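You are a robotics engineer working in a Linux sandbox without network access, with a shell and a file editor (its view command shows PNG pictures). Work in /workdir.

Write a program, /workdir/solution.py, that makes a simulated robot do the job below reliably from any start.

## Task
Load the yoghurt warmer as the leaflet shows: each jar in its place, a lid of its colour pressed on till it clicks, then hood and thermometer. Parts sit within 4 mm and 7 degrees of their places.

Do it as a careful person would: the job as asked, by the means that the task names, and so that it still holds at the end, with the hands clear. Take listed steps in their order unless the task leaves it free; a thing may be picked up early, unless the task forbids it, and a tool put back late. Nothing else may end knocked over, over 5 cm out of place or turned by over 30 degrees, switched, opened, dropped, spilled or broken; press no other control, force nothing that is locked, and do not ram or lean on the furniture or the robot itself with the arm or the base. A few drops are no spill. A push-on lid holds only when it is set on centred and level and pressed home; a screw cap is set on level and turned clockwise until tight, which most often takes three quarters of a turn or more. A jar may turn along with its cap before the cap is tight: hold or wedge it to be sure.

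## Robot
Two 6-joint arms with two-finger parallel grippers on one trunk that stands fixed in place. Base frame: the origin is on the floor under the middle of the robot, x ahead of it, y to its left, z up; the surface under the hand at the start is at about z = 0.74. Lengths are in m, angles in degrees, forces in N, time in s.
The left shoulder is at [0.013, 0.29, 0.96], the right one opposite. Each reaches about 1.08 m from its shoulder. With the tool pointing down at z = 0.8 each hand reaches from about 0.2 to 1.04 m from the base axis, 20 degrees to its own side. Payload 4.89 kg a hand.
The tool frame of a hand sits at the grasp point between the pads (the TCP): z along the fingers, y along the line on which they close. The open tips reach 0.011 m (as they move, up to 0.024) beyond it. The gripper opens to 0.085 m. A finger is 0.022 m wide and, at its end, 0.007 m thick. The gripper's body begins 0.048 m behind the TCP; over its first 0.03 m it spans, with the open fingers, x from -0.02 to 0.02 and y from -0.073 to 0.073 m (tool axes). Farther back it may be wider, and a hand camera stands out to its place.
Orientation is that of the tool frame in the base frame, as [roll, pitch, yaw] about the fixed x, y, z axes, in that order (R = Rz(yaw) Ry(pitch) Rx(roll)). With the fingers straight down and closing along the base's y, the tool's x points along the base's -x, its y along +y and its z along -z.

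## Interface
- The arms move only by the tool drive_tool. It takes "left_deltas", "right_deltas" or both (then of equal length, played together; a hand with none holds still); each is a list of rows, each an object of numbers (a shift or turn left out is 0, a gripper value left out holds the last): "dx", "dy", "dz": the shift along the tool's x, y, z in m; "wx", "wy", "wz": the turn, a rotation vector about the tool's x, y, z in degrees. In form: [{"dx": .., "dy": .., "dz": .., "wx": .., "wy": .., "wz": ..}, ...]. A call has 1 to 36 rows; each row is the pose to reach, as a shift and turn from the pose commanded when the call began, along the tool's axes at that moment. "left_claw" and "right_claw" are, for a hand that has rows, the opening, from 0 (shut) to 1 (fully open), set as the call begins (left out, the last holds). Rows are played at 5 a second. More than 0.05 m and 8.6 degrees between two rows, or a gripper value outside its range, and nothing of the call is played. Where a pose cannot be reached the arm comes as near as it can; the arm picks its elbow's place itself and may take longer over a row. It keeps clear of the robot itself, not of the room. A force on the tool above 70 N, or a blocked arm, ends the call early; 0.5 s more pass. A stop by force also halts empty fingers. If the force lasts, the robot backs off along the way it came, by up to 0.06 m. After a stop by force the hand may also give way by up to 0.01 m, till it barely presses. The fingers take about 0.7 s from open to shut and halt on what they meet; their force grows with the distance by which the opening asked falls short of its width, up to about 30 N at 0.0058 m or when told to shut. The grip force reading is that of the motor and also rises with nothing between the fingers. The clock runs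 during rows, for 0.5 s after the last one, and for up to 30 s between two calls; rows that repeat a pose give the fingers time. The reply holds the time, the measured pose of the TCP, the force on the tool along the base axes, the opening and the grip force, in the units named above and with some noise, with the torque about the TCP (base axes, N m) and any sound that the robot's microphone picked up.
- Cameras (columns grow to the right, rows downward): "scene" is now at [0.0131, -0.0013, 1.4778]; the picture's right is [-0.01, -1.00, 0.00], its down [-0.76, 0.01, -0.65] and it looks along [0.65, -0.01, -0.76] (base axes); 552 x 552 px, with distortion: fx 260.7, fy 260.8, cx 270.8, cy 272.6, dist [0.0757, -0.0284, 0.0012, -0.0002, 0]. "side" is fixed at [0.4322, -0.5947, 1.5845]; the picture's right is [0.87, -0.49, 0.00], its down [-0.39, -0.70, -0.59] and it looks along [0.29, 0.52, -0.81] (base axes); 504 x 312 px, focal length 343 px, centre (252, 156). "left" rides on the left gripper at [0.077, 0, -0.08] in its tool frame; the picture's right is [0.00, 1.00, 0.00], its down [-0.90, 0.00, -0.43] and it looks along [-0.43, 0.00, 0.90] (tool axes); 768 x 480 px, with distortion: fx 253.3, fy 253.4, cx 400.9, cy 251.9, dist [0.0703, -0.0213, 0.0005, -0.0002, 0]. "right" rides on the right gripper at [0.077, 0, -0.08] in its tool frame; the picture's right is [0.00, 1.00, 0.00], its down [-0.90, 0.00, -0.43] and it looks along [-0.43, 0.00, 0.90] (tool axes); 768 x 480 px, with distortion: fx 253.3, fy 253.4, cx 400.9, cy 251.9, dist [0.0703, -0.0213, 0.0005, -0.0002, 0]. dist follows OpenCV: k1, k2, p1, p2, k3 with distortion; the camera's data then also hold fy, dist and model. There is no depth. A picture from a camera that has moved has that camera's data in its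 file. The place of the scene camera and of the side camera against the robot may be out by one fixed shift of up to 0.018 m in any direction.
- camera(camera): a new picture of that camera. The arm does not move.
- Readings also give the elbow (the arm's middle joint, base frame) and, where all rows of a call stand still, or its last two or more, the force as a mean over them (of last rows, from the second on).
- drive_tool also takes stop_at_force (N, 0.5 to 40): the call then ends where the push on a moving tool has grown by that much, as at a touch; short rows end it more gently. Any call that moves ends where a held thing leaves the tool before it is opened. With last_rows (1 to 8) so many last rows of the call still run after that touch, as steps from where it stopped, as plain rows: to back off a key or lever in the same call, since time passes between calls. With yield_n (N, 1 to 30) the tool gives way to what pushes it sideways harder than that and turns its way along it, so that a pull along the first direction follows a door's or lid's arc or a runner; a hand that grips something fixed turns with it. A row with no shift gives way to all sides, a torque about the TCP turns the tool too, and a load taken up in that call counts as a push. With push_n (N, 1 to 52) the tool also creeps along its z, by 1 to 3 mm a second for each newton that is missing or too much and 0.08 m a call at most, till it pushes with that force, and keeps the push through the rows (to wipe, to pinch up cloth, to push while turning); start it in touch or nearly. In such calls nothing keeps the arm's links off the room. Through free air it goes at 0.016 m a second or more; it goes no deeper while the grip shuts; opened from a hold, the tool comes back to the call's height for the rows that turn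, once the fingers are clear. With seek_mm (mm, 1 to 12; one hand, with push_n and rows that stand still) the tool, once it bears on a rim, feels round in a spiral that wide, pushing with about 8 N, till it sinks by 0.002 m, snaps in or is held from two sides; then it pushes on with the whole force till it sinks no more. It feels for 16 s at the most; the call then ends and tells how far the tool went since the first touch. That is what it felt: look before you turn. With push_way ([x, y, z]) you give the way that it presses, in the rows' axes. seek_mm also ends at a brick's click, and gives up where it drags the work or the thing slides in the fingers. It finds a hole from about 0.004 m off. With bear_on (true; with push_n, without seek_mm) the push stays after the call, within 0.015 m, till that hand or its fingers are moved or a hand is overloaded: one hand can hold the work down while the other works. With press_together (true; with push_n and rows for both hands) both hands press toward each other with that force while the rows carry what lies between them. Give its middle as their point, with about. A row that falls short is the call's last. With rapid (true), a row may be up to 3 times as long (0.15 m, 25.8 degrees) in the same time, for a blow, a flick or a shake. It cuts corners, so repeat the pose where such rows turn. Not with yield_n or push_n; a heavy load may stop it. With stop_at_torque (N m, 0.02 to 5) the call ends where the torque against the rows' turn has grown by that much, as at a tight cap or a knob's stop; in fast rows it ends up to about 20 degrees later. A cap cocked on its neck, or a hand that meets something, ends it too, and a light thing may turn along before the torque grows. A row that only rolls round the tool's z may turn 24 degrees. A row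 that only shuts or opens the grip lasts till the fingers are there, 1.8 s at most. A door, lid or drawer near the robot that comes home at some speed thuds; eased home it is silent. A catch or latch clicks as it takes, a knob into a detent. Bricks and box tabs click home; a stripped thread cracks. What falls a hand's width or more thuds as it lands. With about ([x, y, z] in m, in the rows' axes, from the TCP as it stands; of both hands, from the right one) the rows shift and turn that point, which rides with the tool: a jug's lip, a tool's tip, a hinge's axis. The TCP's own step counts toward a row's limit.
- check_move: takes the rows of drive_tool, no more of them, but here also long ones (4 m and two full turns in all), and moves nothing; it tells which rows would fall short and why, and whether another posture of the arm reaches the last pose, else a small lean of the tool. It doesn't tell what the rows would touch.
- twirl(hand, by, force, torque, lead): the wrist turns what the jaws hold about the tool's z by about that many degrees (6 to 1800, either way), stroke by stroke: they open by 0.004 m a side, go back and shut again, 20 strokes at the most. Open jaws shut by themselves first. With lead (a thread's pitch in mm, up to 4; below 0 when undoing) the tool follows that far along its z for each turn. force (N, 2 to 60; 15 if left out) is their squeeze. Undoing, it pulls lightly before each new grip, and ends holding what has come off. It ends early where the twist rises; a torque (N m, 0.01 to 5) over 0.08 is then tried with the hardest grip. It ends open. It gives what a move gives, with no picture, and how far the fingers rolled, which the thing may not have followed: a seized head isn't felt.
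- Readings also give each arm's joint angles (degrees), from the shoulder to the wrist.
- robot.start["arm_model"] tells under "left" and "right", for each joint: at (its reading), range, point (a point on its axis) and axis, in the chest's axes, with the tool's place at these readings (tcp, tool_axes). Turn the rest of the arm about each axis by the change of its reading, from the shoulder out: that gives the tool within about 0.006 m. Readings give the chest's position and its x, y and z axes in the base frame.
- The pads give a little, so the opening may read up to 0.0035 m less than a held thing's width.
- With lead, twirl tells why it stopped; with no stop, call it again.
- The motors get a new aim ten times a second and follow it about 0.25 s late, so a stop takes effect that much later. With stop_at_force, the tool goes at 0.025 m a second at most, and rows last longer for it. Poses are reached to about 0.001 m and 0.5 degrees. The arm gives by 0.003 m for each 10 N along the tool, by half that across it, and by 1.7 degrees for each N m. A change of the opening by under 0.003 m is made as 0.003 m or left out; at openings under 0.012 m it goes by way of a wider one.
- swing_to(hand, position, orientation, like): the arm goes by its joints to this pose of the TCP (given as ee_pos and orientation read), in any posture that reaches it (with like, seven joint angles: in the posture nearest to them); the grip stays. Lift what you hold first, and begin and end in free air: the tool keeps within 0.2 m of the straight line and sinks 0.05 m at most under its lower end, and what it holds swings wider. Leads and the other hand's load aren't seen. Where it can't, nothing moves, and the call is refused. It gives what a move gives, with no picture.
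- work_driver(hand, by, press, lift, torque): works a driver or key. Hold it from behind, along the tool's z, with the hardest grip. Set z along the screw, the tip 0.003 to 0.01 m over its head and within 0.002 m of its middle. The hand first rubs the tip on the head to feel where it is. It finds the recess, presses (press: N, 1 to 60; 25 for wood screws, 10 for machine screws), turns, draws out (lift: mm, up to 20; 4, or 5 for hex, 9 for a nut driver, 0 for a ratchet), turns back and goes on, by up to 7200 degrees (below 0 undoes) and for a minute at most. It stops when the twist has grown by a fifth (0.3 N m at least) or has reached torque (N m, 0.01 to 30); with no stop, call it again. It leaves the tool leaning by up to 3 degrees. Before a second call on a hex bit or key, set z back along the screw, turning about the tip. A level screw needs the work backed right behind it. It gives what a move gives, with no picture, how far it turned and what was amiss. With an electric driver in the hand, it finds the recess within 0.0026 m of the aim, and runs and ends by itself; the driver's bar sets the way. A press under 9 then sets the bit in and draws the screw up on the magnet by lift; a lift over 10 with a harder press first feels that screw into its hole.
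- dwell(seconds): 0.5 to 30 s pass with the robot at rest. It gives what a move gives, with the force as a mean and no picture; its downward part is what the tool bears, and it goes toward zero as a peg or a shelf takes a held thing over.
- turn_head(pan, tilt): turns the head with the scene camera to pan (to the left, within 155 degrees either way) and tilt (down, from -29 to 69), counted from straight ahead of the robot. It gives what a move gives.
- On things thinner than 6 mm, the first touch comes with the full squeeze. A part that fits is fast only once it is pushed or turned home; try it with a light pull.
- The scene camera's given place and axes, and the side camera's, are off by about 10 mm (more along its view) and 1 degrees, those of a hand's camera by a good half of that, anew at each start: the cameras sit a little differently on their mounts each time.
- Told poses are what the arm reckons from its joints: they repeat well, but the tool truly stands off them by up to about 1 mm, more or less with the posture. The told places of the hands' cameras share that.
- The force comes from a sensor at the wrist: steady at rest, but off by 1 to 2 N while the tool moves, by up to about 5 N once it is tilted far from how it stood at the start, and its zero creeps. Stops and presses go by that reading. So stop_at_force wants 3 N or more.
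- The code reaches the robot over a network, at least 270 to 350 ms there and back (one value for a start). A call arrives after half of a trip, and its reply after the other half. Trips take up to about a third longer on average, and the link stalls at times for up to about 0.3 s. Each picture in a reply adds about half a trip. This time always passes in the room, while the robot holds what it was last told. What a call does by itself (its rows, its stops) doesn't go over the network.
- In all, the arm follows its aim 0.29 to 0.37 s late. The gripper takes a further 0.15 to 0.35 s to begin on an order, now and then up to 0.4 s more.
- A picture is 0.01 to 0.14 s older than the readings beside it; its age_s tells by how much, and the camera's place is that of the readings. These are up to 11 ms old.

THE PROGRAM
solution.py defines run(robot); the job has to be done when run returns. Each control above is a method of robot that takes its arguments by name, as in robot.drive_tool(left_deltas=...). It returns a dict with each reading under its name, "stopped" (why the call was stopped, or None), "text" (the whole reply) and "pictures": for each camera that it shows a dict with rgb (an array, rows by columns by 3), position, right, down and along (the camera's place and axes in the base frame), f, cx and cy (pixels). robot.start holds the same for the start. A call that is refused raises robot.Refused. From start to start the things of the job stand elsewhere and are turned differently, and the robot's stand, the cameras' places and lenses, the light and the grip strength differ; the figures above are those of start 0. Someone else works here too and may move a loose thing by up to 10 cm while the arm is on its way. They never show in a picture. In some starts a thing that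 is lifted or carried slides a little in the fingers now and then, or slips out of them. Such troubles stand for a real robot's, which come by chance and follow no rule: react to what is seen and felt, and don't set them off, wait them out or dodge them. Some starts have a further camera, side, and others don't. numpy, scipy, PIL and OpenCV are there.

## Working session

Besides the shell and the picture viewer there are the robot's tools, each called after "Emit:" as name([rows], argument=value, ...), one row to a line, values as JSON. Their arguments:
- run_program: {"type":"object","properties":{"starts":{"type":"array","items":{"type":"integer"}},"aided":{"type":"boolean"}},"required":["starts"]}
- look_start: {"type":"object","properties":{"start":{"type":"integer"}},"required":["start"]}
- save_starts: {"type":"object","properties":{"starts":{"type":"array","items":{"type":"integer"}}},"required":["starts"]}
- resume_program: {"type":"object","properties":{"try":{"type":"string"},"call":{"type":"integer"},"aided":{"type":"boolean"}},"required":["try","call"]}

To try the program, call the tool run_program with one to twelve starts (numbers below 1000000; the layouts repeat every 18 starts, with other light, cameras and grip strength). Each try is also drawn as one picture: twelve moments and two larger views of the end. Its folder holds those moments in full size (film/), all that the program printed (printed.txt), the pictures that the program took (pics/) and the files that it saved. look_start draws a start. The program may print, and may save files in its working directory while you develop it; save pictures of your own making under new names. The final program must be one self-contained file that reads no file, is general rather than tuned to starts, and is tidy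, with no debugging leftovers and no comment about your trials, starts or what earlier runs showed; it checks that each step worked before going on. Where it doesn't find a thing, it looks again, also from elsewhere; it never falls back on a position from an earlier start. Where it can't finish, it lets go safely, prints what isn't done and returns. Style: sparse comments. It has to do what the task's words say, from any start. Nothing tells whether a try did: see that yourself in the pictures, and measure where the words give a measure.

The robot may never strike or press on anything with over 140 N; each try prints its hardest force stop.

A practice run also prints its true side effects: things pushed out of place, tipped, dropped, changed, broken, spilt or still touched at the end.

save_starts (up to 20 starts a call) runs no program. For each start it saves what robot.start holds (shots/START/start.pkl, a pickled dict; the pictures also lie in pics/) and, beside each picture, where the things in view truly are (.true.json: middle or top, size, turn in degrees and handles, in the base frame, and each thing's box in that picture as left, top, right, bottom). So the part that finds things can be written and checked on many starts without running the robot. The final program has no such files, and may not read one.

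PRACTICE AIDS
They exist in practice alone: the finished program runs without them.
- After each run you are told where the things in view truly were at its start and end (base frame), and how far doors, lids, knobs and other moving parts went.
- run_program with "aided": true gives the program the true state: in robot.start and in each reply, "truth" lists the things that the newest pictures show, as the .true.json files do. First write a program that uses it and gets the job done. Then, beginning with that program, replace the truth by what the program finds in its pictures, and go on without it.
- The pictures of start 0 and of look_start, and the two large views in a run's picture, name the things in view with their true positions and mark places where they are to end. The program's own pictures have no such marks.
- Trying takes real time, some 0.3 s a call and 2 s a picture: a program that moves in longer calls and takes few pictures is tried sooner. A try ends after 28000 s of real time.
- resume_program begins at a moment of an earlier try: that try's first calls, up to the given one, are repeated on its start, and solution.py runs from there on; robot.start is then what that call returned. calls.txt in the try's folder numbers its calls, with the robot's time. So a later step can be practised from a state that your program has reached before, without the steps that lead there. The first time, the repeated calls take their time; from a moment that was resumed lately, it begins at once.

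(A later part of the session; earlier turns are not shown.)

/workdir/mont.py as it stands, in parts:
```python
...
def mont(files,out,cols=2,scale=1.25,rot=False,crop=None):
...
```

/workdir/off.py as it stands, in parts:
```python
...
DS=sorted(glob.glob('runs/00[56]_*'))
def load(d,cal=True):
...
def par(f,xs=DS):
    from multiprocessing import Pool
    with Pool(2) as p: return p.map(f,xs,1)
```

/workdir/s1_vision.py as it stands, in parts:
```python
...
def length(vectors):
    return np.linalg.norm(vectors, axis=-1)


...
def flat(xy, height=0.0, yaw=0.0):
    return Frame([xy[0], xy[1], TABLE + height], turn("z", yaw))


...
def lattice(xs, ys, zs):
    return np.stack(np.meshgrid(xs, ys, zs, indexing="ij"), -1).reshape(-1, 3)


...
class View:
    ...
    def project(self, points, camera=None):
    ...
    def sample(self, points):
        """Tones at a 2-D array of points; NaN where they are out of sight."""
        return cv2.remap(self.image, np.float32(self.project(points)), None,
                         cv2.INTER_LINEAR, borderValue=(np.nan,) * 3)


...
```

```bash
cd /workdir && cat off.py mont.py base.py && cat t1.py t3.py t4.py
```

```text
import pickle,glob,time,sys,os
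import numpy as np,cv2
np.set_printoptions(precision=1,suppress=True,linewidth=170)
cv2.setNumThreads(1)
from s1_vision import *
from mont import mont
DS=sorted(glob.glob('runs/00[56]_*'))
def load(d,cal=True):
    V={'left':[],'right':[]};T={}
    M=pickle.load(open('v/cal_'+os.path.basename(d),'rb')) if cal else {'left':np.zeros(6),'right':np.zeros(6)}
    for s in V:
        fs=sorted(glob.glob(d+f'/p*_{s}_*.pkl')); rs=[pickle.load(open(f,'rb')) for f in fs]
        grey=np.median([View(r,s,M[s]).grey for r in rs[:4]],0)
        for f,r in zip(fs,rs):
            v=View(r,s,M[s],grey);v.tag=f[:-4].split('_')[-1];V[s].append(v)
            for t in r['truth']:
                if not any(k[0]==t['name'] and np.allclose(k[1],t['centre'],atol=.01) for k in T): T[(t['name'],tuple(t['centre']))]=t
    return V,list(T.values())
def err(T,name,pose):
    t=min([t for t in T if name in t['name']],key=lambda t:length(t['centre'][:2]-pose.xy))
    return np.r_[(pose.xy-t['centre'][:2])*1e3,wrap(pose.yaw-t['yaw'],180)]
def draw(v,items):
    im=np.ascontiguousarray(v.picture['rgb']).copy()
    for shape,pose in items:
        for e in shape:
            for u in np.rint(v.project(pose(e.points))).astype(int):
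                if 0<=u[0]<768 and 0<=u[1]<480: im[u[1],u[0]]=(255,0,0)
    return im
def par(f,xs=DS):
    from multiprocessing import Pool
    with Pool(2) as p: return p.map(f,xs,1)
import sys,glob
from PIL import Image
def mont(files,out,cols=2,scale=1.25,rot=False,crop=None):
    ims=[Image.open(f).convert('RGB') if isinstance(f,str) else Image.fromarray(f) for f in files]
    if crop: ims=[i.crop(crop) for i in ims]
    if rot: ims=[i.rotate(180) for i in ims]
    w,h=int(max(i.width for i in ims)*scale),int(max(i.height for i in ims)*scale)
    W=Image.new('RGB',(w*cols,h*((len(ims)+cols-1)//cols)))
    for k,i in enumerate(ims): W.paste(i.resize((int(i.width*scale),int(i.height*scale)),Image.LANCZOS),(k%cols*w,k//cols*h))
    W.save(out)
import pickle
import numpy as np, cv2
from scipy.spatial.transform import Rotation as Rot

def rz(a): return Rot.from_euler('z',a,degrees=True).as_matrix()
def ry(a): return Rot.from_euler('y',a,degrees=True).as_matrix()
def rx(a): return Rot.from_euler('x',a,degrees=True).as_matrix()
DOWN=np.diag([-1.,1,-1])
def down(yaw=0,pitch=0): return rz(yaw)@ry(-pitch)@DOWN
LOG=open('log.txt','w')
def log(*a): print(*a,file=LOG,flush=True)
class Bot:
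    def __init__(s,robot):
        s.r=robot; s.last=robot.start; s.n=0
        s.cmd={h:s.pose(h) for h in('left','right')}
    def pose(s,h):
        return np.array(s.last[h+'_ee_pos']),Rot.from_euler('xyz',s.last[h+'_orientation'],degrees=True).as_matrix()
    def note(s,r,h,tag=''):
        s.last={**s.last,**r}
        p,R=s.pose(h)
        log(tag,'t',r['t'],r[h+'_ee_pos'],'e',np.round((p-s.cmd[h][0])*1e3,1),np.round(Rot.from_matrix(R@s.cmd[h][1].T).as_rotvec(degrees=True),1),'F',r[h+'_force'],r.get(h+'_mean force'),'T',r[h+'_wrist_torque'],'w',r[h+'_grip_width'],r[h+'_grasp_force'],r['stopped'],{k:v for k,v in r.items() if k not in s.r.start and k!='truth' and 'mean f' not in k and 'allow' not in k})
        return r
    def move(s,h,p,R=None,step=0.04,astep=8,hold=0,claw=None,**kw):
        p=np.array(p,float)
        while True:
            p0,R0=s.cmd[h]
            if R is None: R=R0
            d=R0.T@(p-p0); w=Rot.from_matrix(R0.T@R).as_rotvec(degrees=True)
            n=max(1,int(np.ceil(max(np.linalg.norm(d)/step,np.linalg.norm(w)/astep))))
            ks=(list(range(1,n+1))+[n]*hold)[:36]
            rows=[dict(zip(('dx','dy','dz','wx','wy','wz'),map(float,np.r_[d,w]*k/n))) for k in ks]
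            a={h+'_deltas':rows}
            if claw is not None: a[h+'_claw']=claw
            f=ks[-1]/n
            s.cmd[h]=(p0+R0@d*f,R0@Rot.from_rotvec(w*f,degrees=True).as_matrix())
            r=s.note(s.r.drive_tool(**a,**kw),h,'move')
            if r['stopped'] or 'push_n' in kw or 'reach' in r['text']:
                s.cmd[h]=s.pose(h); return r
            if n<=36: return r
    def grip(s,h,c,n=1):
        return s.note(s.r.drive_tool(**{h+'_deltas':[{}]*n,h+'_claw':c}),h,'grip')
    def pic(s,c,tag=''):
        r=s.r.camera(camera=c); s.last={**s.last,**r}
        pickle.dump(s.last,open('p%02d_%s_%s.pkl'%(s.n,c,tag),'wb')); s.n+=1
        return r
    def view(s,h,tgt,dist,yaw,pitch,tag,ang=10):
        R=down(yaw,pitch); d=R@np.array([-np.sin(np.radians(ang)),0,np.cos(np.radians(ang))])
        p=np.array(tgt)-d*dist-R@np.array([0.077,0,-0.08])
        s.move(h,p,R,hold=2); return s.pic(h,tag)
def find(r,name): return [t for t in r['truth'] if name in t['name']]
from off import *
def job(d):
    V,T=load(d,False);t0=time.time()
    sv=V['left'][:4]+V['right'][:4]
    marks=[];sc=[]
    for c in COLOURS[1:]:
        for s,p in peaks(sweep(sv,LID[c],(.75,.05),(.42,.65),step=3*MM,slack=1),2): marks.append((LID[c],LID[c],p));sc.append(length(err(T,'lid',p)[:2]))
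    M={};o=d[-2:]
    for s in V: M[s],n=calibrate(V[s][:7],marks,np.zeros(6),.025)
    marks=[];lo=[];hi=[];es=[];lids=[]
    for n in('lid','yoghurt jar'):
        for c in COLOURS:
            co,sh=(LID[c],LID[c]) if n=='lid' else (JAR[c],RIM)
            sc,pl,y=sweep(sv,co,(.75,.05),(.42,.65),step=2*MM)
            for p in lids: sc[length(pl-p.origin)<.04]=0
            pk=peaks((sc,pl,y),3)
            if n=='lid': lids+=[p for s,p in pk[:2]]
            marks+=[(co,sh,p) for s,p in pk[:2]];lo.append(pk[1][0]);hi.append(pk[2][0]);es+=[length(err(T,n,p)[:2]) for s,p in pk[:2]]
    o+=' lo %s hi %s e %.0f'%(np.int32(np.array(lo)*100),np.int32(np.array(hi)*100),max(es))
    for s in V:
        m,n=calibrate(V[s][:7],marks,M[s],.006);o+=' %s %d d%.1f'%(m[:3]*1e3,n,length(m[:3]-M[s][:3])*1e3);M[s]=m
    pickle.dump(M,open('v/cal_'+os.path.basename(d),'wb'))
    return o
print('\n'.join(par(job)))
from off import *
def job(d):
    V,T=load(d);t0=time.time()
    sv=V['left'][:4]+V['right'][:4];o=d[-2:];it=[]
    for n,sh,yw in(('yoghurt warmer',WARMER,range(0,180,2)),('rack',RACK,range(0,180,3)),('hood',HOOD,range(0,180,2)),('',BLOCK,range(0,180,10)),('',LEAFLET,range(-40,41,1))):
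        pk=peaks(sweep(sv,sh,(.75,.05),(.42,.65),yw,step=2.5*MM),2,.1)
        f=fit(sv[:4],sh,pk[0][1],reaches=(6,4,2.5))
        o+=' | %d/%d s%d'%(pk[0][0]*100,pk[1][0]*100,f.support*100); it.append((sh,f.pose))
        if n:
            v=[v for v in V['left'] if v.tag==n.split()[-1]][0]
            g=locate(v,sh,f.pose,.01,3);o+=' s%d %s'%(g.support*100,err(T,n,g.pose))
    pickle.dump([p for s,p in it],open('v/big_'+os.path.basename(d),'wb'))
    return o,draw(sv[2],it)
R=par(job)
print('\n'.join(r[0] for r in R));mont([r[1] for r in R[:4]],'v/a.png',scale=1)
from off import *
from scipy.optimize import minimize
def job(d):
    V,T=load(d);sv=V['left'][:4]+V['right'][:4]
    P=pickle.load(open('v/big_'+os.path.basename(d),'rb'));p=P[-1]
    def fr(x): return flat(x[:2]*MM,x[6]*MM,x[2])@Frame([0,0,0],turn('y',-x[3]))
    def f(x,gap):
        e=rectangle(x[5]*MM/2,x[4]*MM,0,None,count=30);F=fr(x);pts=e.points+[x[5]*MM/2,0,0]
        pr=F(np.stack([pts-e.normals*gap,pts+e.normals*gap],1))
        s=np.array([v.sample(pr) for v in sv]);c=np.clip(border('white')(s[:,:,0],0,s[:,:,1]),0,.5)
        return -np.nanmean(c)
    x=np.r_[p.xy/MM,p.yaw,62,215,305,0]
    for gap in(.025,.012,.006,.003,.002):
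        x=minimize(f,x,args=(gap,),method='Nelder-Mead',options=dict(initial_simplex=np.r_[[x],x+np.eye(7)*gap*300],xatol=.1,fatol=1e-3)).x
    F=fr(x);pl=F(lattice(np.linspace(.14,0,141),np.linspace(-.08,-.22,141),[0])).reshape(141,141,3)
    v=sv[2]
    t=[t for t in T if t['name']=='yoghurt warmer'][0];W=flat(P[0].xy,0,P[0].yaw+(180 if abs(wrap(P[0].yaw-t['yaw']))>90 else 0))
    w=max(sv,key=lambda v:-W.inverse()(v.camera.origin)[1]-abs(W.inverse()(v.camera.origin)[0]))
    pw=W(lattice(np.linspace(-.12,.12,141),[-.083],np.linspace(.05,0,51))).reshape(141,51,3).transpose(1,0,2)
    return d[-2:]+str(np.r_[x,f(x,.002)*100]),np.vstack([cv2.remap(a.picture['rgb'],np.float32(a.project(b)),None,cv2.INTER_CUBIC) for a,b in((v,pl),(w,pw))])
R=par(job)
print('\n'.join(r[0] for r in R));mont([r[1] for r in R],'v/a.png',cols=10,scale=1)
```

```bash
cd /workdir && cat dump.txt | head -80; ls start0/pics runs runs/005_start18 v
```

```text
== 0 [0.5519, 0.0968, 1.0701] [180.0, 0.0, -180.0] [0.4901, -0.3621, 0.9879] [0.0, -0.0001, 0.9598] [-0.8, 49.4] {'scene': ((552, 552, 3), 260.7), 'right': ((480, 768, 3), 253.3), 'left': ((480, 768, 3), 253.3), 'side': ((312, 504, 3), 342.6)}
    dial thermometer [0.641, -0.138, 0.758] [0.036, 0.036, 0.072] -28.0 90 [0.74, 0.776] []
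    jar lid [0.549, -0.238, 0.746] [0.054, 0.054, 0.013] -95.0 0 [0.74, 0.753] []
    jar lid [0.55, -0.077, 0.746] [0.054, 0.054, 0.013] -88.0 0 [0.74, 0.753] []
    jar lid [0.726, -0.355, 0.746] [0.054, 0.054, 0.013] 166.0 0 [0.74, 0.753] []
    jar lid [0.727, -0.131, 0.746] [0.054, 0.054, 0.013] 29.0 0 [0.74, 0.753] []
    jar lid [0.817, -0.153, 0.746] [0.054, 0.054, 0.013] 36.0 0 [0.74, 0.753] []
    jar lid [0.839, -0.399, 0.746] [0.054, 0.054, 0.013] -132.0 0 [0.74, 0.753] []
    jar rack [0.839, 0.419, 0.769] [0.217, 0.147, 0.058] -179.0 0 [0.74, 0.798] []
    pandan yoghurt jar [0.659, -0.437, 0.769] [0.05, 0.05, 0.058] -24.0 0 [0.74, 0.798] []
    pandan yoghurt jar [0.754, 0.169, 0.769] [0.05, 0.05, 0.058] 2.0 0 [0.74, 0.798] []
    plain yoghurt jar [0.664, -0.272, 0.769] [0.05, 0.05, 0.058] 151.0 0 [0.74, 0.798] []
    plain yoghurt jar [0.971, -0.198, 0.769] [0.05, 0.05, 0.058] 114.0 0 [0.74, 0.798] []
    taro yoghurt jar [0.783, -0.254, 0.769] [0.05, 0.05, 0.058] 163.0 0 [0.74, 0.798] []
    taro yoghurt jar [0.887, -0.306, 0.769] [0.05, 0.05, 0.058] -162.0 0 [0.74, 0.798] []
    warmer hood [0.608, 0.332, 0.771] [0.228, 0.158, 0.062] -90.0 0 [0.74, 0.802] []
    yoghurt warmer [0.749, 0.014, 0.765] [0.236, 0.166, 0.051] -3.0 0 [0.74, 0.791] []
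== 1 [0.6104, 0.2132, 1.0815] [-180.0, 0.1, 179.9] [0.633, -0.3034, 1.0395] [0.0, 0.0001, 0.96] [12.9, 51.4] {'scene': ((552, 552, 3), 248.3), 'right': ((480, 768, 3), 253.3), 'left': ((480, 768, 3), 253.3), 'side': ((312, 504, 3), 353.8)}
    dial thermometer [0.434, 0.185, 0.758] [0.036, 0.036, 0.072] -24.0 90 [0.74, 0.776] []
    jar lid [0.468, -0.07, 0.746] [0.054, 0.054, 0.013] -54.0 0 [0.74, 0.753] []
    jar lid [0.486, -0.179, 0.746] [0.054, 0.054, 0.013] -25.0 0 [0.74, 0.753] []
    jar lid [0.489, -0.29, 0.746] [0.054, 0.054, 0.013] -95.0 0 [0.74, 0.753] []
    jar lid [0.498, 0.051, 0.746] [0.054, 0.054, 0.013] -24.0 0 [0.74, 0.753] []
    jar lid [0.573, -0.142, 0.746] [0.054, 0.054, 0.013] -110.0 0 [0.74, 0.753] []
    jar lid [0.814, -0.099, 0.746] [0.054, 0.054, 0.013] 29.0 0 [0.74, 0.753] []
    jar rack [0.71, 0.463, 0.769] [0.217, 0.147, 0.058] -90.0 0 [0.74, 0.798] []
    pandan yoghurt jar [0.662, -0.12, 0.769] [0.05, 0.05, 0.058] -174.0 0 [0.74, 0.798] []
    pandan yoghurt jar [0.697, -0.005, 0.769] [0.05, 0.05, 0.058] 166.0 0 [0.74, 0.798] []
    plain yoghurt jar [0.574, -0.294, 0.769] [0.05, 0.05, 0.058] 135.0 0 [0.74, 0.798] []
    plain yoghurt jar [0.577, -0.017, 0.769] [0.05, 0.05, 0.058] -95.0 0 [0.74, 0.798] []
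    taro yoghurt jar [0.661, -0.274, 0.769] [0.05, 0.05, 0.058] 82.0 0 [0.74, 0.798] []
    taro yoghurt jar [0.907, -0.166, 0.769] [0.05, 0.05, 0.058] 53.0 0 [0.74, 0.798] []
    warmer hood [0.516, 0.473, 0.771] [0.228, 0.158, 0.062] 101.0 0 [0.74, 0.802] []
    yoghurt warmer [0.662, 0.182, 0.765] [0.236, 0.166, 0.051] -90.0 0 [0.74, 0.791] []
== 2 [0.5999, 0.2034, 1.0357] [180.0, -0.1, -179.9] [0.5521, -0.252, 1.0844] [-0.0001, -0.0001, 0.9599] [8.9, 51.3] {'scene': ((552, 552, 3), 243.7), 'right': ((480, 768, 3), 253.3), 'left': ((480, 768, 3), 253.3), 'side': ((312, 504, 3), 336.4)}
    dial thermometer [0.537, 0.257, 0.758] [0.036, 0.036, 0.072] -179.0 90 [0.74, 0.776] []
    jar lid [0.513, -0.056, 0.746] [0.054, 0.054, 0.013] 34.0 0 [0.74, 0.753] []
    jar lid [0.514, -0.189, 0.746] [0.054, 0.054, 0.013] 21.0 0 [0.74, 0.753] []
    jar lid [0.524, 0.034, 0.746] [0.054, 0.054, 0.013] 133.0 0 [0.74, 0.753] []
    jar lid [0.585, -0.373, 0.746] [0.054, 0.054, 0.013] 99.0 0 [0.74, 0.753] []
    jar lid [0.656, -0.178, 0.746] [0.054, 0.054, 0.013] -94.0 0 [0.74, 0.753] []
    jar lid [0.769, -0.296, 0.746] [0.054, 0.054, 0.013] -90.0 0 [0.74, 0.753] []
    jar rack [0.756, 0.4, 0.769] [0.217, 0.147, 0.058] -89.0 0 [0.74, 0.798] []
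    pandan yoghurt jar [0.852, -0.076, 0.769] [0.05, 0.05, 0.058] -159.0 0 [0.74, 0.798] []
    pandan yoghurt jar [0.969, -0.07, 0.769] [0.05, 0.05, 0.058] 2.0 0 [0.74, 0.798] []
    plain yoghurt jar [0.613, -0.289, 0.769] [0.05, 0.05, 0.058] -33.0 0 [0.74, 0.798] []
    plain yoghurt jar [0.712, -0.076, 0.769] [0.05, 0.05, 0.058] -118.0 0 [0.74, 0.798] []
    taro yoghurt jar [0.803, -0.209, 0.769] [0.05, 0.05, 0.058] -1.0 0 [0.74, 0.798] []
    taro yoghurt jar [0.956, -0.239, 0.769] [0.05, 0.05, 0.058] 117.0 0 [0.74, 0.798] []
    warmer hood [0.566, 0.433, 0.771] [0.228, 0.158, 0.062] -98.0 0 [0.74, 0.802] []
    yoghurt warmer [0.715, 0.13, 0.765] [0.236, 0.166, 0.051] -79.0 0 [0.74, 0.791] []
== 3 [0.4902, 0.2722, 1.0867] [-180.0, 0.0, 180.0] [0.6016, -0.271, 1.0731] [-0.0001, -0.0, 0.9599] [16.4, 41.5] {'scene': ((552, 552, 3), 252.5), 'right': ((480, 768, 3), 253.3), 'left': ((480, 768, 3), 253.3), 'side': ((312, 504, 3), 344.3)}
    dial thermometer [0.844, 0.024, 0.758] [0.036, 0.036, 0.072] 8.0 90 [0.74, 0.776] []
    jar lid [0.542, 0.033, 0.746] [0.054, 0.054, 0.013] -102.0 0 [0.74, 0.753] []
    jar lid [0.547, -0.06, 0.746] [0.054, 0.054, 0.013] 88.0 0 [0.74, 0.753] []
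    jar lid [0.56, 0.17, 0.746] [0.054, 0.054, 0.013] 19.0 0 [0.74, 0.753] []
    jar lid [0.624, -0.036, 0.746] [0.054, 0.054, 0.013] 82.0 0 [0.74, 0.753] []
    jar lid [0.72, -0.136, 0.746] [0.054, 0.054, 0.013] 56.0 0 [0.74, 0.753] []
    jar lid [0.985, -0.068, 0.746] [0.054, 0.054, 0.013] 129.0 0 [0.74, 0.753] []
    jar rack [0.828, 0.587, 0.769] [0.217, 0.147, 0.058] -95.0 0 [0.74, 0.798] []
    pandan yoghurt jar [0.631, 0.089, 0.769] [0.05, 0.05, 0.058] 82.0 0 [0.74, 0.798] []
    pandan yoghurt jar [0.81, -0.199, 0.769] [0.05, 0.05, 0.058] -25.0 0 [0.74, 0.798] []
    plain yoghurt jar [0.716, 0.042, 0.769] [0.05, 0.05, 0.058] -15.0 0 [0.74, 0.798] []
    plain yoghurt jar [0.843, -0.078, 0.769] [0.05, 0.05, 0.058] -125.0 0 [0.74, 0.798] []
    taro yoghurt jar [0.609, -0.155, 0.769] [0.05, 0.05, 0.058] 118.0 0 [0.74, 0.798] []
    taro yoghurt jar [0.742, -0.048, 0.769] [0.05, 0.05, 0.058] -55.0 0 [0.74, 0.798] []
    warmer hood [0.63, 0.542, 0.771] [0.228, 0.158, 0.062] -88.0 0 [0.74, 0.802] []
    yoghurt warmer [0.742, 0.283, 0.765] [0.236, 0.166, 0.051] 89.0 0 [0.74, 0.791] []
== 4 [0.617, 0.4218, 1.0039] [180.0, 0.0, 180.0] [0.5457, -0.1276, 1.067] [0.0002, -0.0001, 0.9599] [16.2, 39.8] {'scene': ((552, 552, 3), 230.9), 'right': ((480, 768, 3), 253.3), 'left': ((480, 768, 3), 253.3), 'side': ((312, 504, 3), 364.9)}
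    dial thermometer [0.559, 0.257, 0.758] [0.036, 0.036, 0.072] -5.0 90 [0.74, 0.776] []
    jar lid [0.557, -0.08, 0.746] [0.054, 0.054, 0.013] -60.0 0 [0.74, 0.753] []
    jar lid [0.562, 0.02, 0.746] [0.054, 0.054, 0.013] -86.0 0 [0.74, 0.753] []
    jar lid [0.595, -0.275, 0.746] [0.054, 0.054, 0.013] 11.0 0 [0.74, 0.753] []
    jar lid [0.661, 0.025, 0.746] [0.054, 0.054, 0.013] 162.0 0 [0.74, 0.753] []
    jar lid [0.759, 0.005, 0.746] [0.054, 0.054, 0.013] -165.0 0 [0.74, 0.753] []
    jar lid [0.862, 0.036, 0.746] [0.054, 0.054, 0.013] 168.0 0 [0.74, 0.753] []
    jar rack [0.812, 0.522, 0.769] [0.217, 0.147, 0.058] 76.0 0 [0.74, 0.798] []
    pandan yoghurt jar [0.65, 0.114, 0.769] [0.05, 0.05, 0.058] -51.0 0 [0.74, 0.798] []
    pandan yoghurt jar [0.95, -0.188, 0.769] [0.05, 0.05, 0.058] 99.0 0 [0.74, 0.798] []
    plain yoghurt jar [0.563, 0.134, 0.769] [0.05, 0.05, 0.058] 148.0 0 [0.74, 0.798] []
runs:
002_start1
003_start1
004_start1
005_start18
005_start19
005_start20
005_start21
005_start22
005_start23
005_start24
005_start25
005_start26
005_start27
005_start28
005_start29
006_start0
006_start30
006_start31
006_start32
006_start33
006_start34
006_start35

runs/005_start18:
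calls.txt
film
film.png
log.txt
p00_scene_sv.pkl
p01_right_sv.pkl
p02_right_sv.pkl
p03_right_sv.pkl
p04_right_sv.pkl
p05_right_cal.pkl
p06_right_cal.pkl
p07_right_cal.pkl
p08_right_plain.pkl
p09_left_sv.pkl
p10_left_sv.pkl
p11_left_sv.pkl
p12_left_sv.pkl
p13_left_cal.pkl
p14_left_cal.pkl
p15_left_cal.pkl
p16_left_thermometer.pkl
p17_left_warmer.pkl
p18_left_hood.pkl
p19_left_rack.pkl
pics
printed.txt
solution.py

start0/pics:
000_left.json
000_left.png
000_right.json
000_right.png
000_scene.json
000_scene.png
000_side.json
000_side.png

v:
a.png
b.png
big_005_start18
big_005_start19
big_005_start20
big_005_start21
big_005_start22
big_005_start23
big_005_start24
big_005_start25
big_005_start26
big_005_start27
big_005_start28
big_005_start29
big_006_start0
big_006_start30
big_006_start31
big_006_start32
big_006_start33
big_006_start34
big_006_start35
c.png
cal_005_start18
cal_005_start19
cal_005_start20
cal_005_start21
cal_005_start22
cal_005_start23
cal_005_start24
cal_005_start25
cal_005_start26
cal_005_start27
cal_005_start28
cal_005_start29
cal_006_start0
cal_006_start30
cal_006_start31
cal_006_start32
cal_006_start33
cal_006_start34
cal_006_start35
d.png
sc0.png
sc1.png
```

View /workdir/start0/pics/000_scene.png

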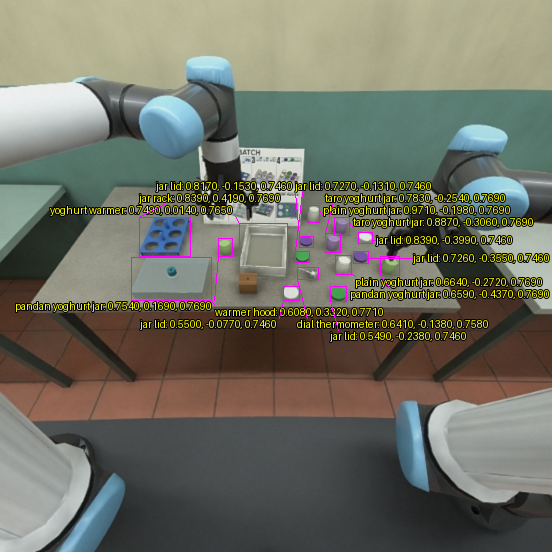

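```bash
cd /workdir && export OMP_NUM_THREADS=1 && cat > lay.py <<'E'
from off import *
import json
def job(d):
    V,T=load(d);P=pickle.load(open('v/big_'+os.path.basename(d),'rb'))
    S=400
    im=np.full((330,520,3),235,np.uint8)
    def px(p): return np.int32(np.c_[(0.72-np.atleast_2d(p)[:,1])*S,(1.17-np.atleast_2d(p)[:,0])*S])
    for s in(1,-1): cv2.circle(im,tuple(map(int,px([.06,.42*s])[0])),int(.91*S),(200,150,150) if s>0 else (150,150,220),1)
    for t in T:
        F=flat(t['centre'],0,t['yaw']);n=t['name'];c=tuple(map(int,px(t['centre'])[0]))
        if 'lid' in n: cv2.circle(im,c,11,(90,90,90),1)
        elif 'yoghurt jar' in n: cv2.circle(im,c,10,{'pl':(255,255,255),'pa':(0,200,0),'ta':(140,0,200)}[n[:2]],-1)
        elif 'therm' in n:
            cv2.polylines(im,[px(F([[0,.036,0],[0,-.03,0]])),px(F([[.018,-.03,0],[-.018,-.03,0]]))],0,(255,0,0),2)
        else:
            a,b=np.array(t['size'][:2])/2
            cv2.polylines(im,[px(F([[a,b,0],[a,-b,0],[-a,-b,0],[-a,b,0]]))],1,(0,0,255) if 'rack' in n else (0,150,150) if 'hood' in n else (0,0,0),1)
            if n=='yoghurt warmer': cv2.polylines(im,[px(F([[.07,-b,0],[-.07,-b,0]]))],0,(0,160,160),3)
    cv2.fillPoly(im,[px(P[3]([[.025,.028,0],[.025,-.028,0],[-.025,-.028,0],[-.025,.028,0]]))],(200,140,60))
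    cv2.polylines(im,[px(P[4]([[0,.21,0],[0,-.21,0]]))],0,(0,0,0),2)
    cv2.putText(im,str(int(d.split('start')[1])%18),(5,20),0,.7,(0,0,0),2);im[0]=0;im[:,0]=0
    return im
R=par(job,[d for d in DS if not d.endswith('start0')]);mont(R,'v/a.png',cols=4,scale=.9)
E
python lay.py; ls runs/003_start1 runs/004_start1; cat runs/004_start1/solution.py | tail -70
```

```text
runs/003_start1:
calls.txt
film
film.png
log.txt
p00_left_rack.pkl
p01_left_rack.pkl
p02_left_rack.pkl
p03_left_rack.pkl
p04_left_rack.pkl
p05_left_rack.pkl
p06_left_hood.pkl
p07_left_hood.pkl
p08_left_hood.pkl
p09_left_hood.pkl
p10_left_hood.pkl
p11_left_hood.pkl
p12_left_warmer.pkl
p13_left_warmer.pkl
p14_left_warmer.pkl
p15_left_warmer.pkl
p16_left_warmer.pkl
p17_left_warmer.pkl
p18_left_thermo.pkl
p19_left_thermo.pkl
p20_left_thermo.pkl
p21_left_thermo.pkl
p22_left_thermo.pkl
p23_left_jar.pkl
p24_left_jar.pkl
p25_left_jar.pkl
p26_left_jar.pkl
p27_left_jar.pkl
p28_left_lid.pkl
p29_left_lid.pkl
p30_left_lid.pkl
p31_left_lid.pkl
p32_left_lid.pkl
p33_left_leaf.pkl
p34_left_leaf.pkl
p35_right_grip.pkl
p36_right_grip.pkl
p37_right_grip.pkl
p38_left_own.pkl
p39_right_grip.pkl
p40_left_own.pkl
pics
printed.txt
solution.py

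runs/004_start1:
calls.txt
film
film.png
log.txt
p00_left_rack.pkl
p01_left_rack.pkl
p02_left_rack.pkl
p03_left_pandan.pkl
p04_left_pandan.pkl
p05_left_pandan.pkl
p06_left_lid.pkl
p07_left_lid.pkl
p08_left_lid.pkl
p09_left_lid.pkl
p10_left_lid.pkl
p11_left_lid.pkl
p12_left_hood.pkl
p13_left_hood.pkl
p14_left_hood.pkl
pics
printed.txt
solution.py
        r=s.r.camera(camera=c); s.last={**s.last,**r}
        pickle.dump(s.last,open('p%02d_%s_%s.pkl'%(s.n,c,tag),'wb')); s.n+=1
        return r
    def view(s,h,tgt,dist,yaw,pitch,tag,ang=10):
        R=down(yaw,pitch); d=R@np.array([-np.sin(np.radians(ang)),0,np.cos(np.radians(ang))])
        p=np.array(tgt)-d*dist-R@np.array([0.077,0,-0.08])
        s.move(h,p,R,hold=2); return s.pic(h,tag)
def find(r,name): return [t for t in r['truth'] if name in t['name']]
def tip(w): return np.sqrt(.057**2-(w/2-.006)**2)-.0328
def run(robot):
    b=Bot(robot); h='left'
    def tr(name,near):
        r=b.pic(h,name.split()[-1])
        c=find(r,name)
        if c: t=min(c,key=lambda t:np.hypot(*(np.array(t['centre'][:2])-near[:2]))); log('TRUTH',t['name'],t['centre'],t['yaw'],t['tilt'],t['foot_top_z'])
    b.move('right',[0.5,-0.5,1.0],down())
    b.move(h,[0.85,0.5,0.9],down(),hold=2)
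    for k in range(10):
        r=b.move(h,b.cmd[h][0]+[0,0.0003,0],hold=1); log(r['left_joint angles'])
    for k in range(6):
        r=b.move(h,b.cmd[h][0]+[0,0,-0.005],hold=1); log(r['left_joint angles'])
    log('RACK')
    b.move(h,[.710,.4625,.83],down(-.4),hold=1)
    b.move(h,[.710,.4625,.785],stop_at_force=5)
    b.grip(h,0.8)
    b.move(h,[.710,.4625,.86]); tr('rack',np.zeros(2))
    W=np.array([.6623,.1815])
    b.move(h,[*W,.85],down(-.1),hold=1); tr('rack',W)
    b.move(h,[*W,.785],stop_at_force=5)
    b.grip(h,1)
    b.move(h,[*W,.87]); tr('rack',W)
    log('JAR')
    J=np.array([.697,-.0049]); H=W+[.037,0]; z=.776+tip(.05)
    b.move(h,[*J,.86],down(0),claw=.8)
    b.move(h,[*J,z],step=.015,hold=1)
    b.grip(h,0.4)
    b.move(h,[*J,z+.085],step=.02); tr('pandan',J)
    b.move(h,[*H,z+.085],step=.02)
    b.move(h,[*H,z+.04],step=.02); tr('pandan',H)
    b.move(h,[*H,z],stop_at_force=5)
    b.grip(h,0.68)
    b.move(h,[*H,.87]); tr('pandan',H)
    log('LID')
    J=np.array([.4987,.0508]); z=.7425+tip(.054)
    b.move(h,[*J,.87],down(60),claw=.8)
    b.move(h,[*J,z+.01],step=.02,hold=1)
    b.move(h,[*J,z-.01],stop_at_force=4)
    b.move(h,[*J,z],hold=1)
    b.grip(h,0.4)
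    b.move(h,[*J,z+.085],step=.02); tr('lid',J)
    b.move(h,[*H,z+.085],down(0),step=.02); tr('lid',H)
    b.move(h,[*H,z+.05],stop_at_force=5); tr('lid',H)
    r=b.move(h,b.cmd[h][0],hold=8,push_n=25); tr('lid',H)
    b.grip(h,0.72)
    b.move(h,[*H,.86]); tr('lid',H)
    b.grip(h,0.15)
    b.move(h,[*H,.82],stop_at_force=5)
    r=b.move(h,b.cmd[h][0],hold=10,push_n=48); 
    b.move(h,[*H,.88],claw=1); tr('lid',H)
    log('HOOD')
    J=np.array([.5165,.473]); z=.782+tip(.028)
    b.move(h,[*J,.88],down(10.7),claw=.6)
    b.move(h,[*J,z],step=.015,hold=1)
    b.grip(h,0)
    b.move(h,[*J,z+.09],step=.02); tr('hood',J)
    b.move(h,[*W,z+.09],down(-.1),step=.02)
    b.move(h,[*W,z+.06],step=.02); tr('hood',W)
    b.move(h,[*W,z+.03],stop_at_force=5)
    b.grip(h,0.6)
    b.move(h,[*W,.92]); tr('hood',W)
```

View /workdir/v/a.png

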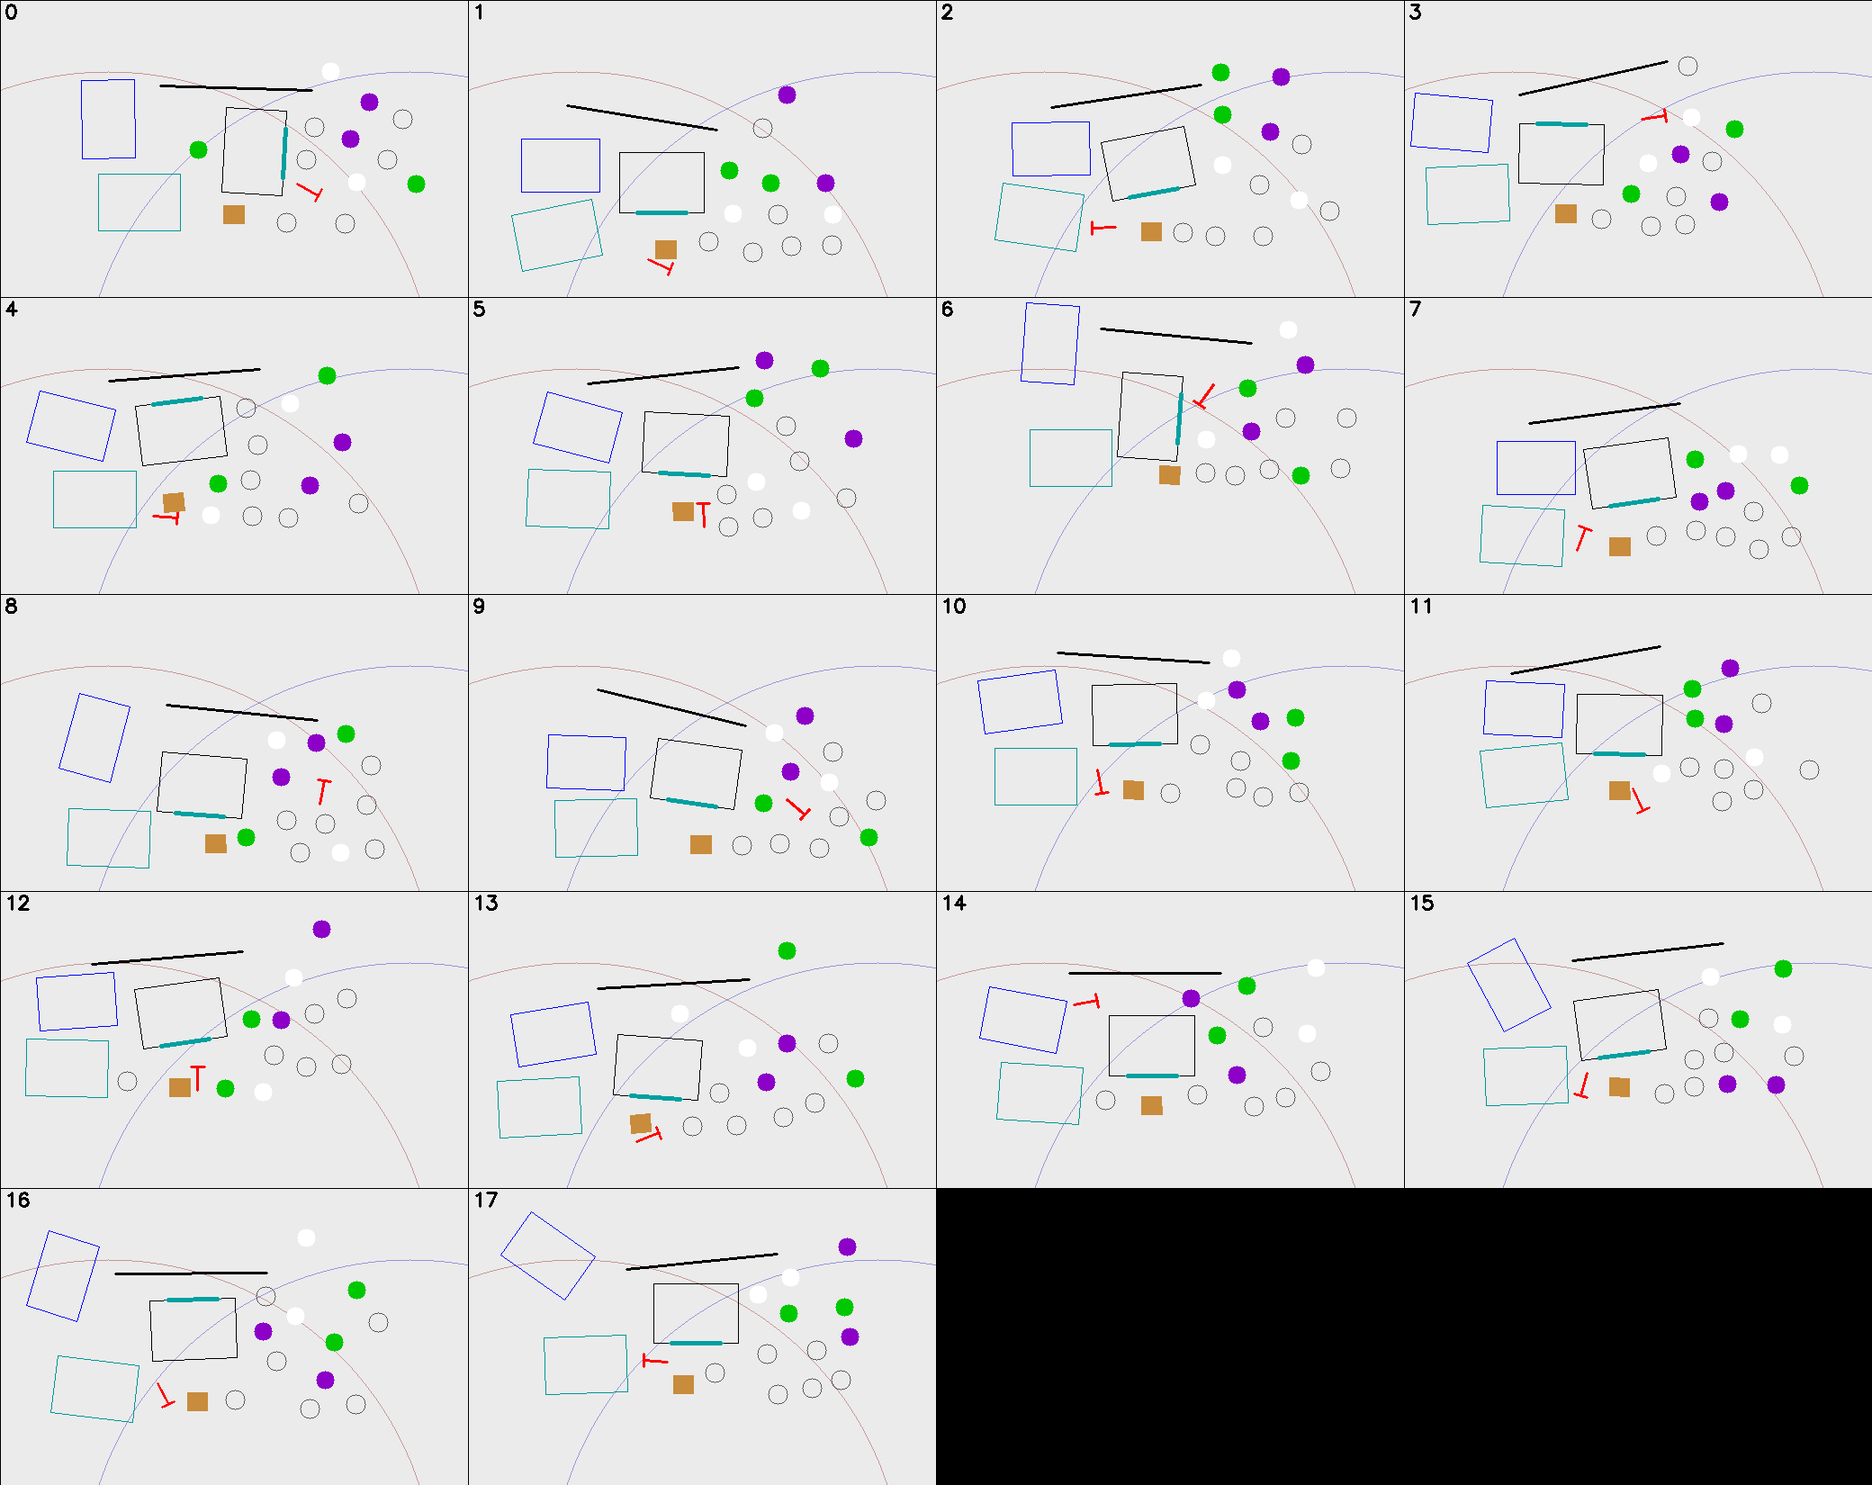

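```bash
cd /workdir && export OMP_NUM_THREADS=1 && cat > t5.py <<'E'
from off import *
r=pickle.load(open('runs/003_start1/p33_left_leaf.pkl','rb'));r2=pickle.load(open('runs/003_start1/p34_left_leaf.pkl','rb'))
mont([r['pictures']['left']['rgb'],r2['pictures']['left']['rgb']],'v/b.png',scale=1.2,rot=True)
def job(d):
    V,T=load(d)
    t=[t for t in T if 'therm' in t['name']][0];F=flat(t['centre'],.018,t['yaw']+90)
    sv=V['left'][:4]+V['right'][:4]
    v=[v for v in V['left'] if v.tag=='thermometer'][0]
    w=min(sv,key=lambda v:length(v.camera.xy-F.xy)+9*np.isnan(v.sample(F.origin[None,None])).any())
    pl=F(lattice(np.linspace(-.05,.05,200),np.linspace(-.03,.03,120),[0])).reshape(200,120,3).transpose(1,0,2)
    return np.vstack([cv2.remap(a.picture['rgb'],np.float32(a.project(pl)),None,cv2.INTER_CUBIC) for a in(v,w)])
mont(par(job),'v/a.png',cols=7,scale=1)
E
python t5.py
```

```text
(no output)
```

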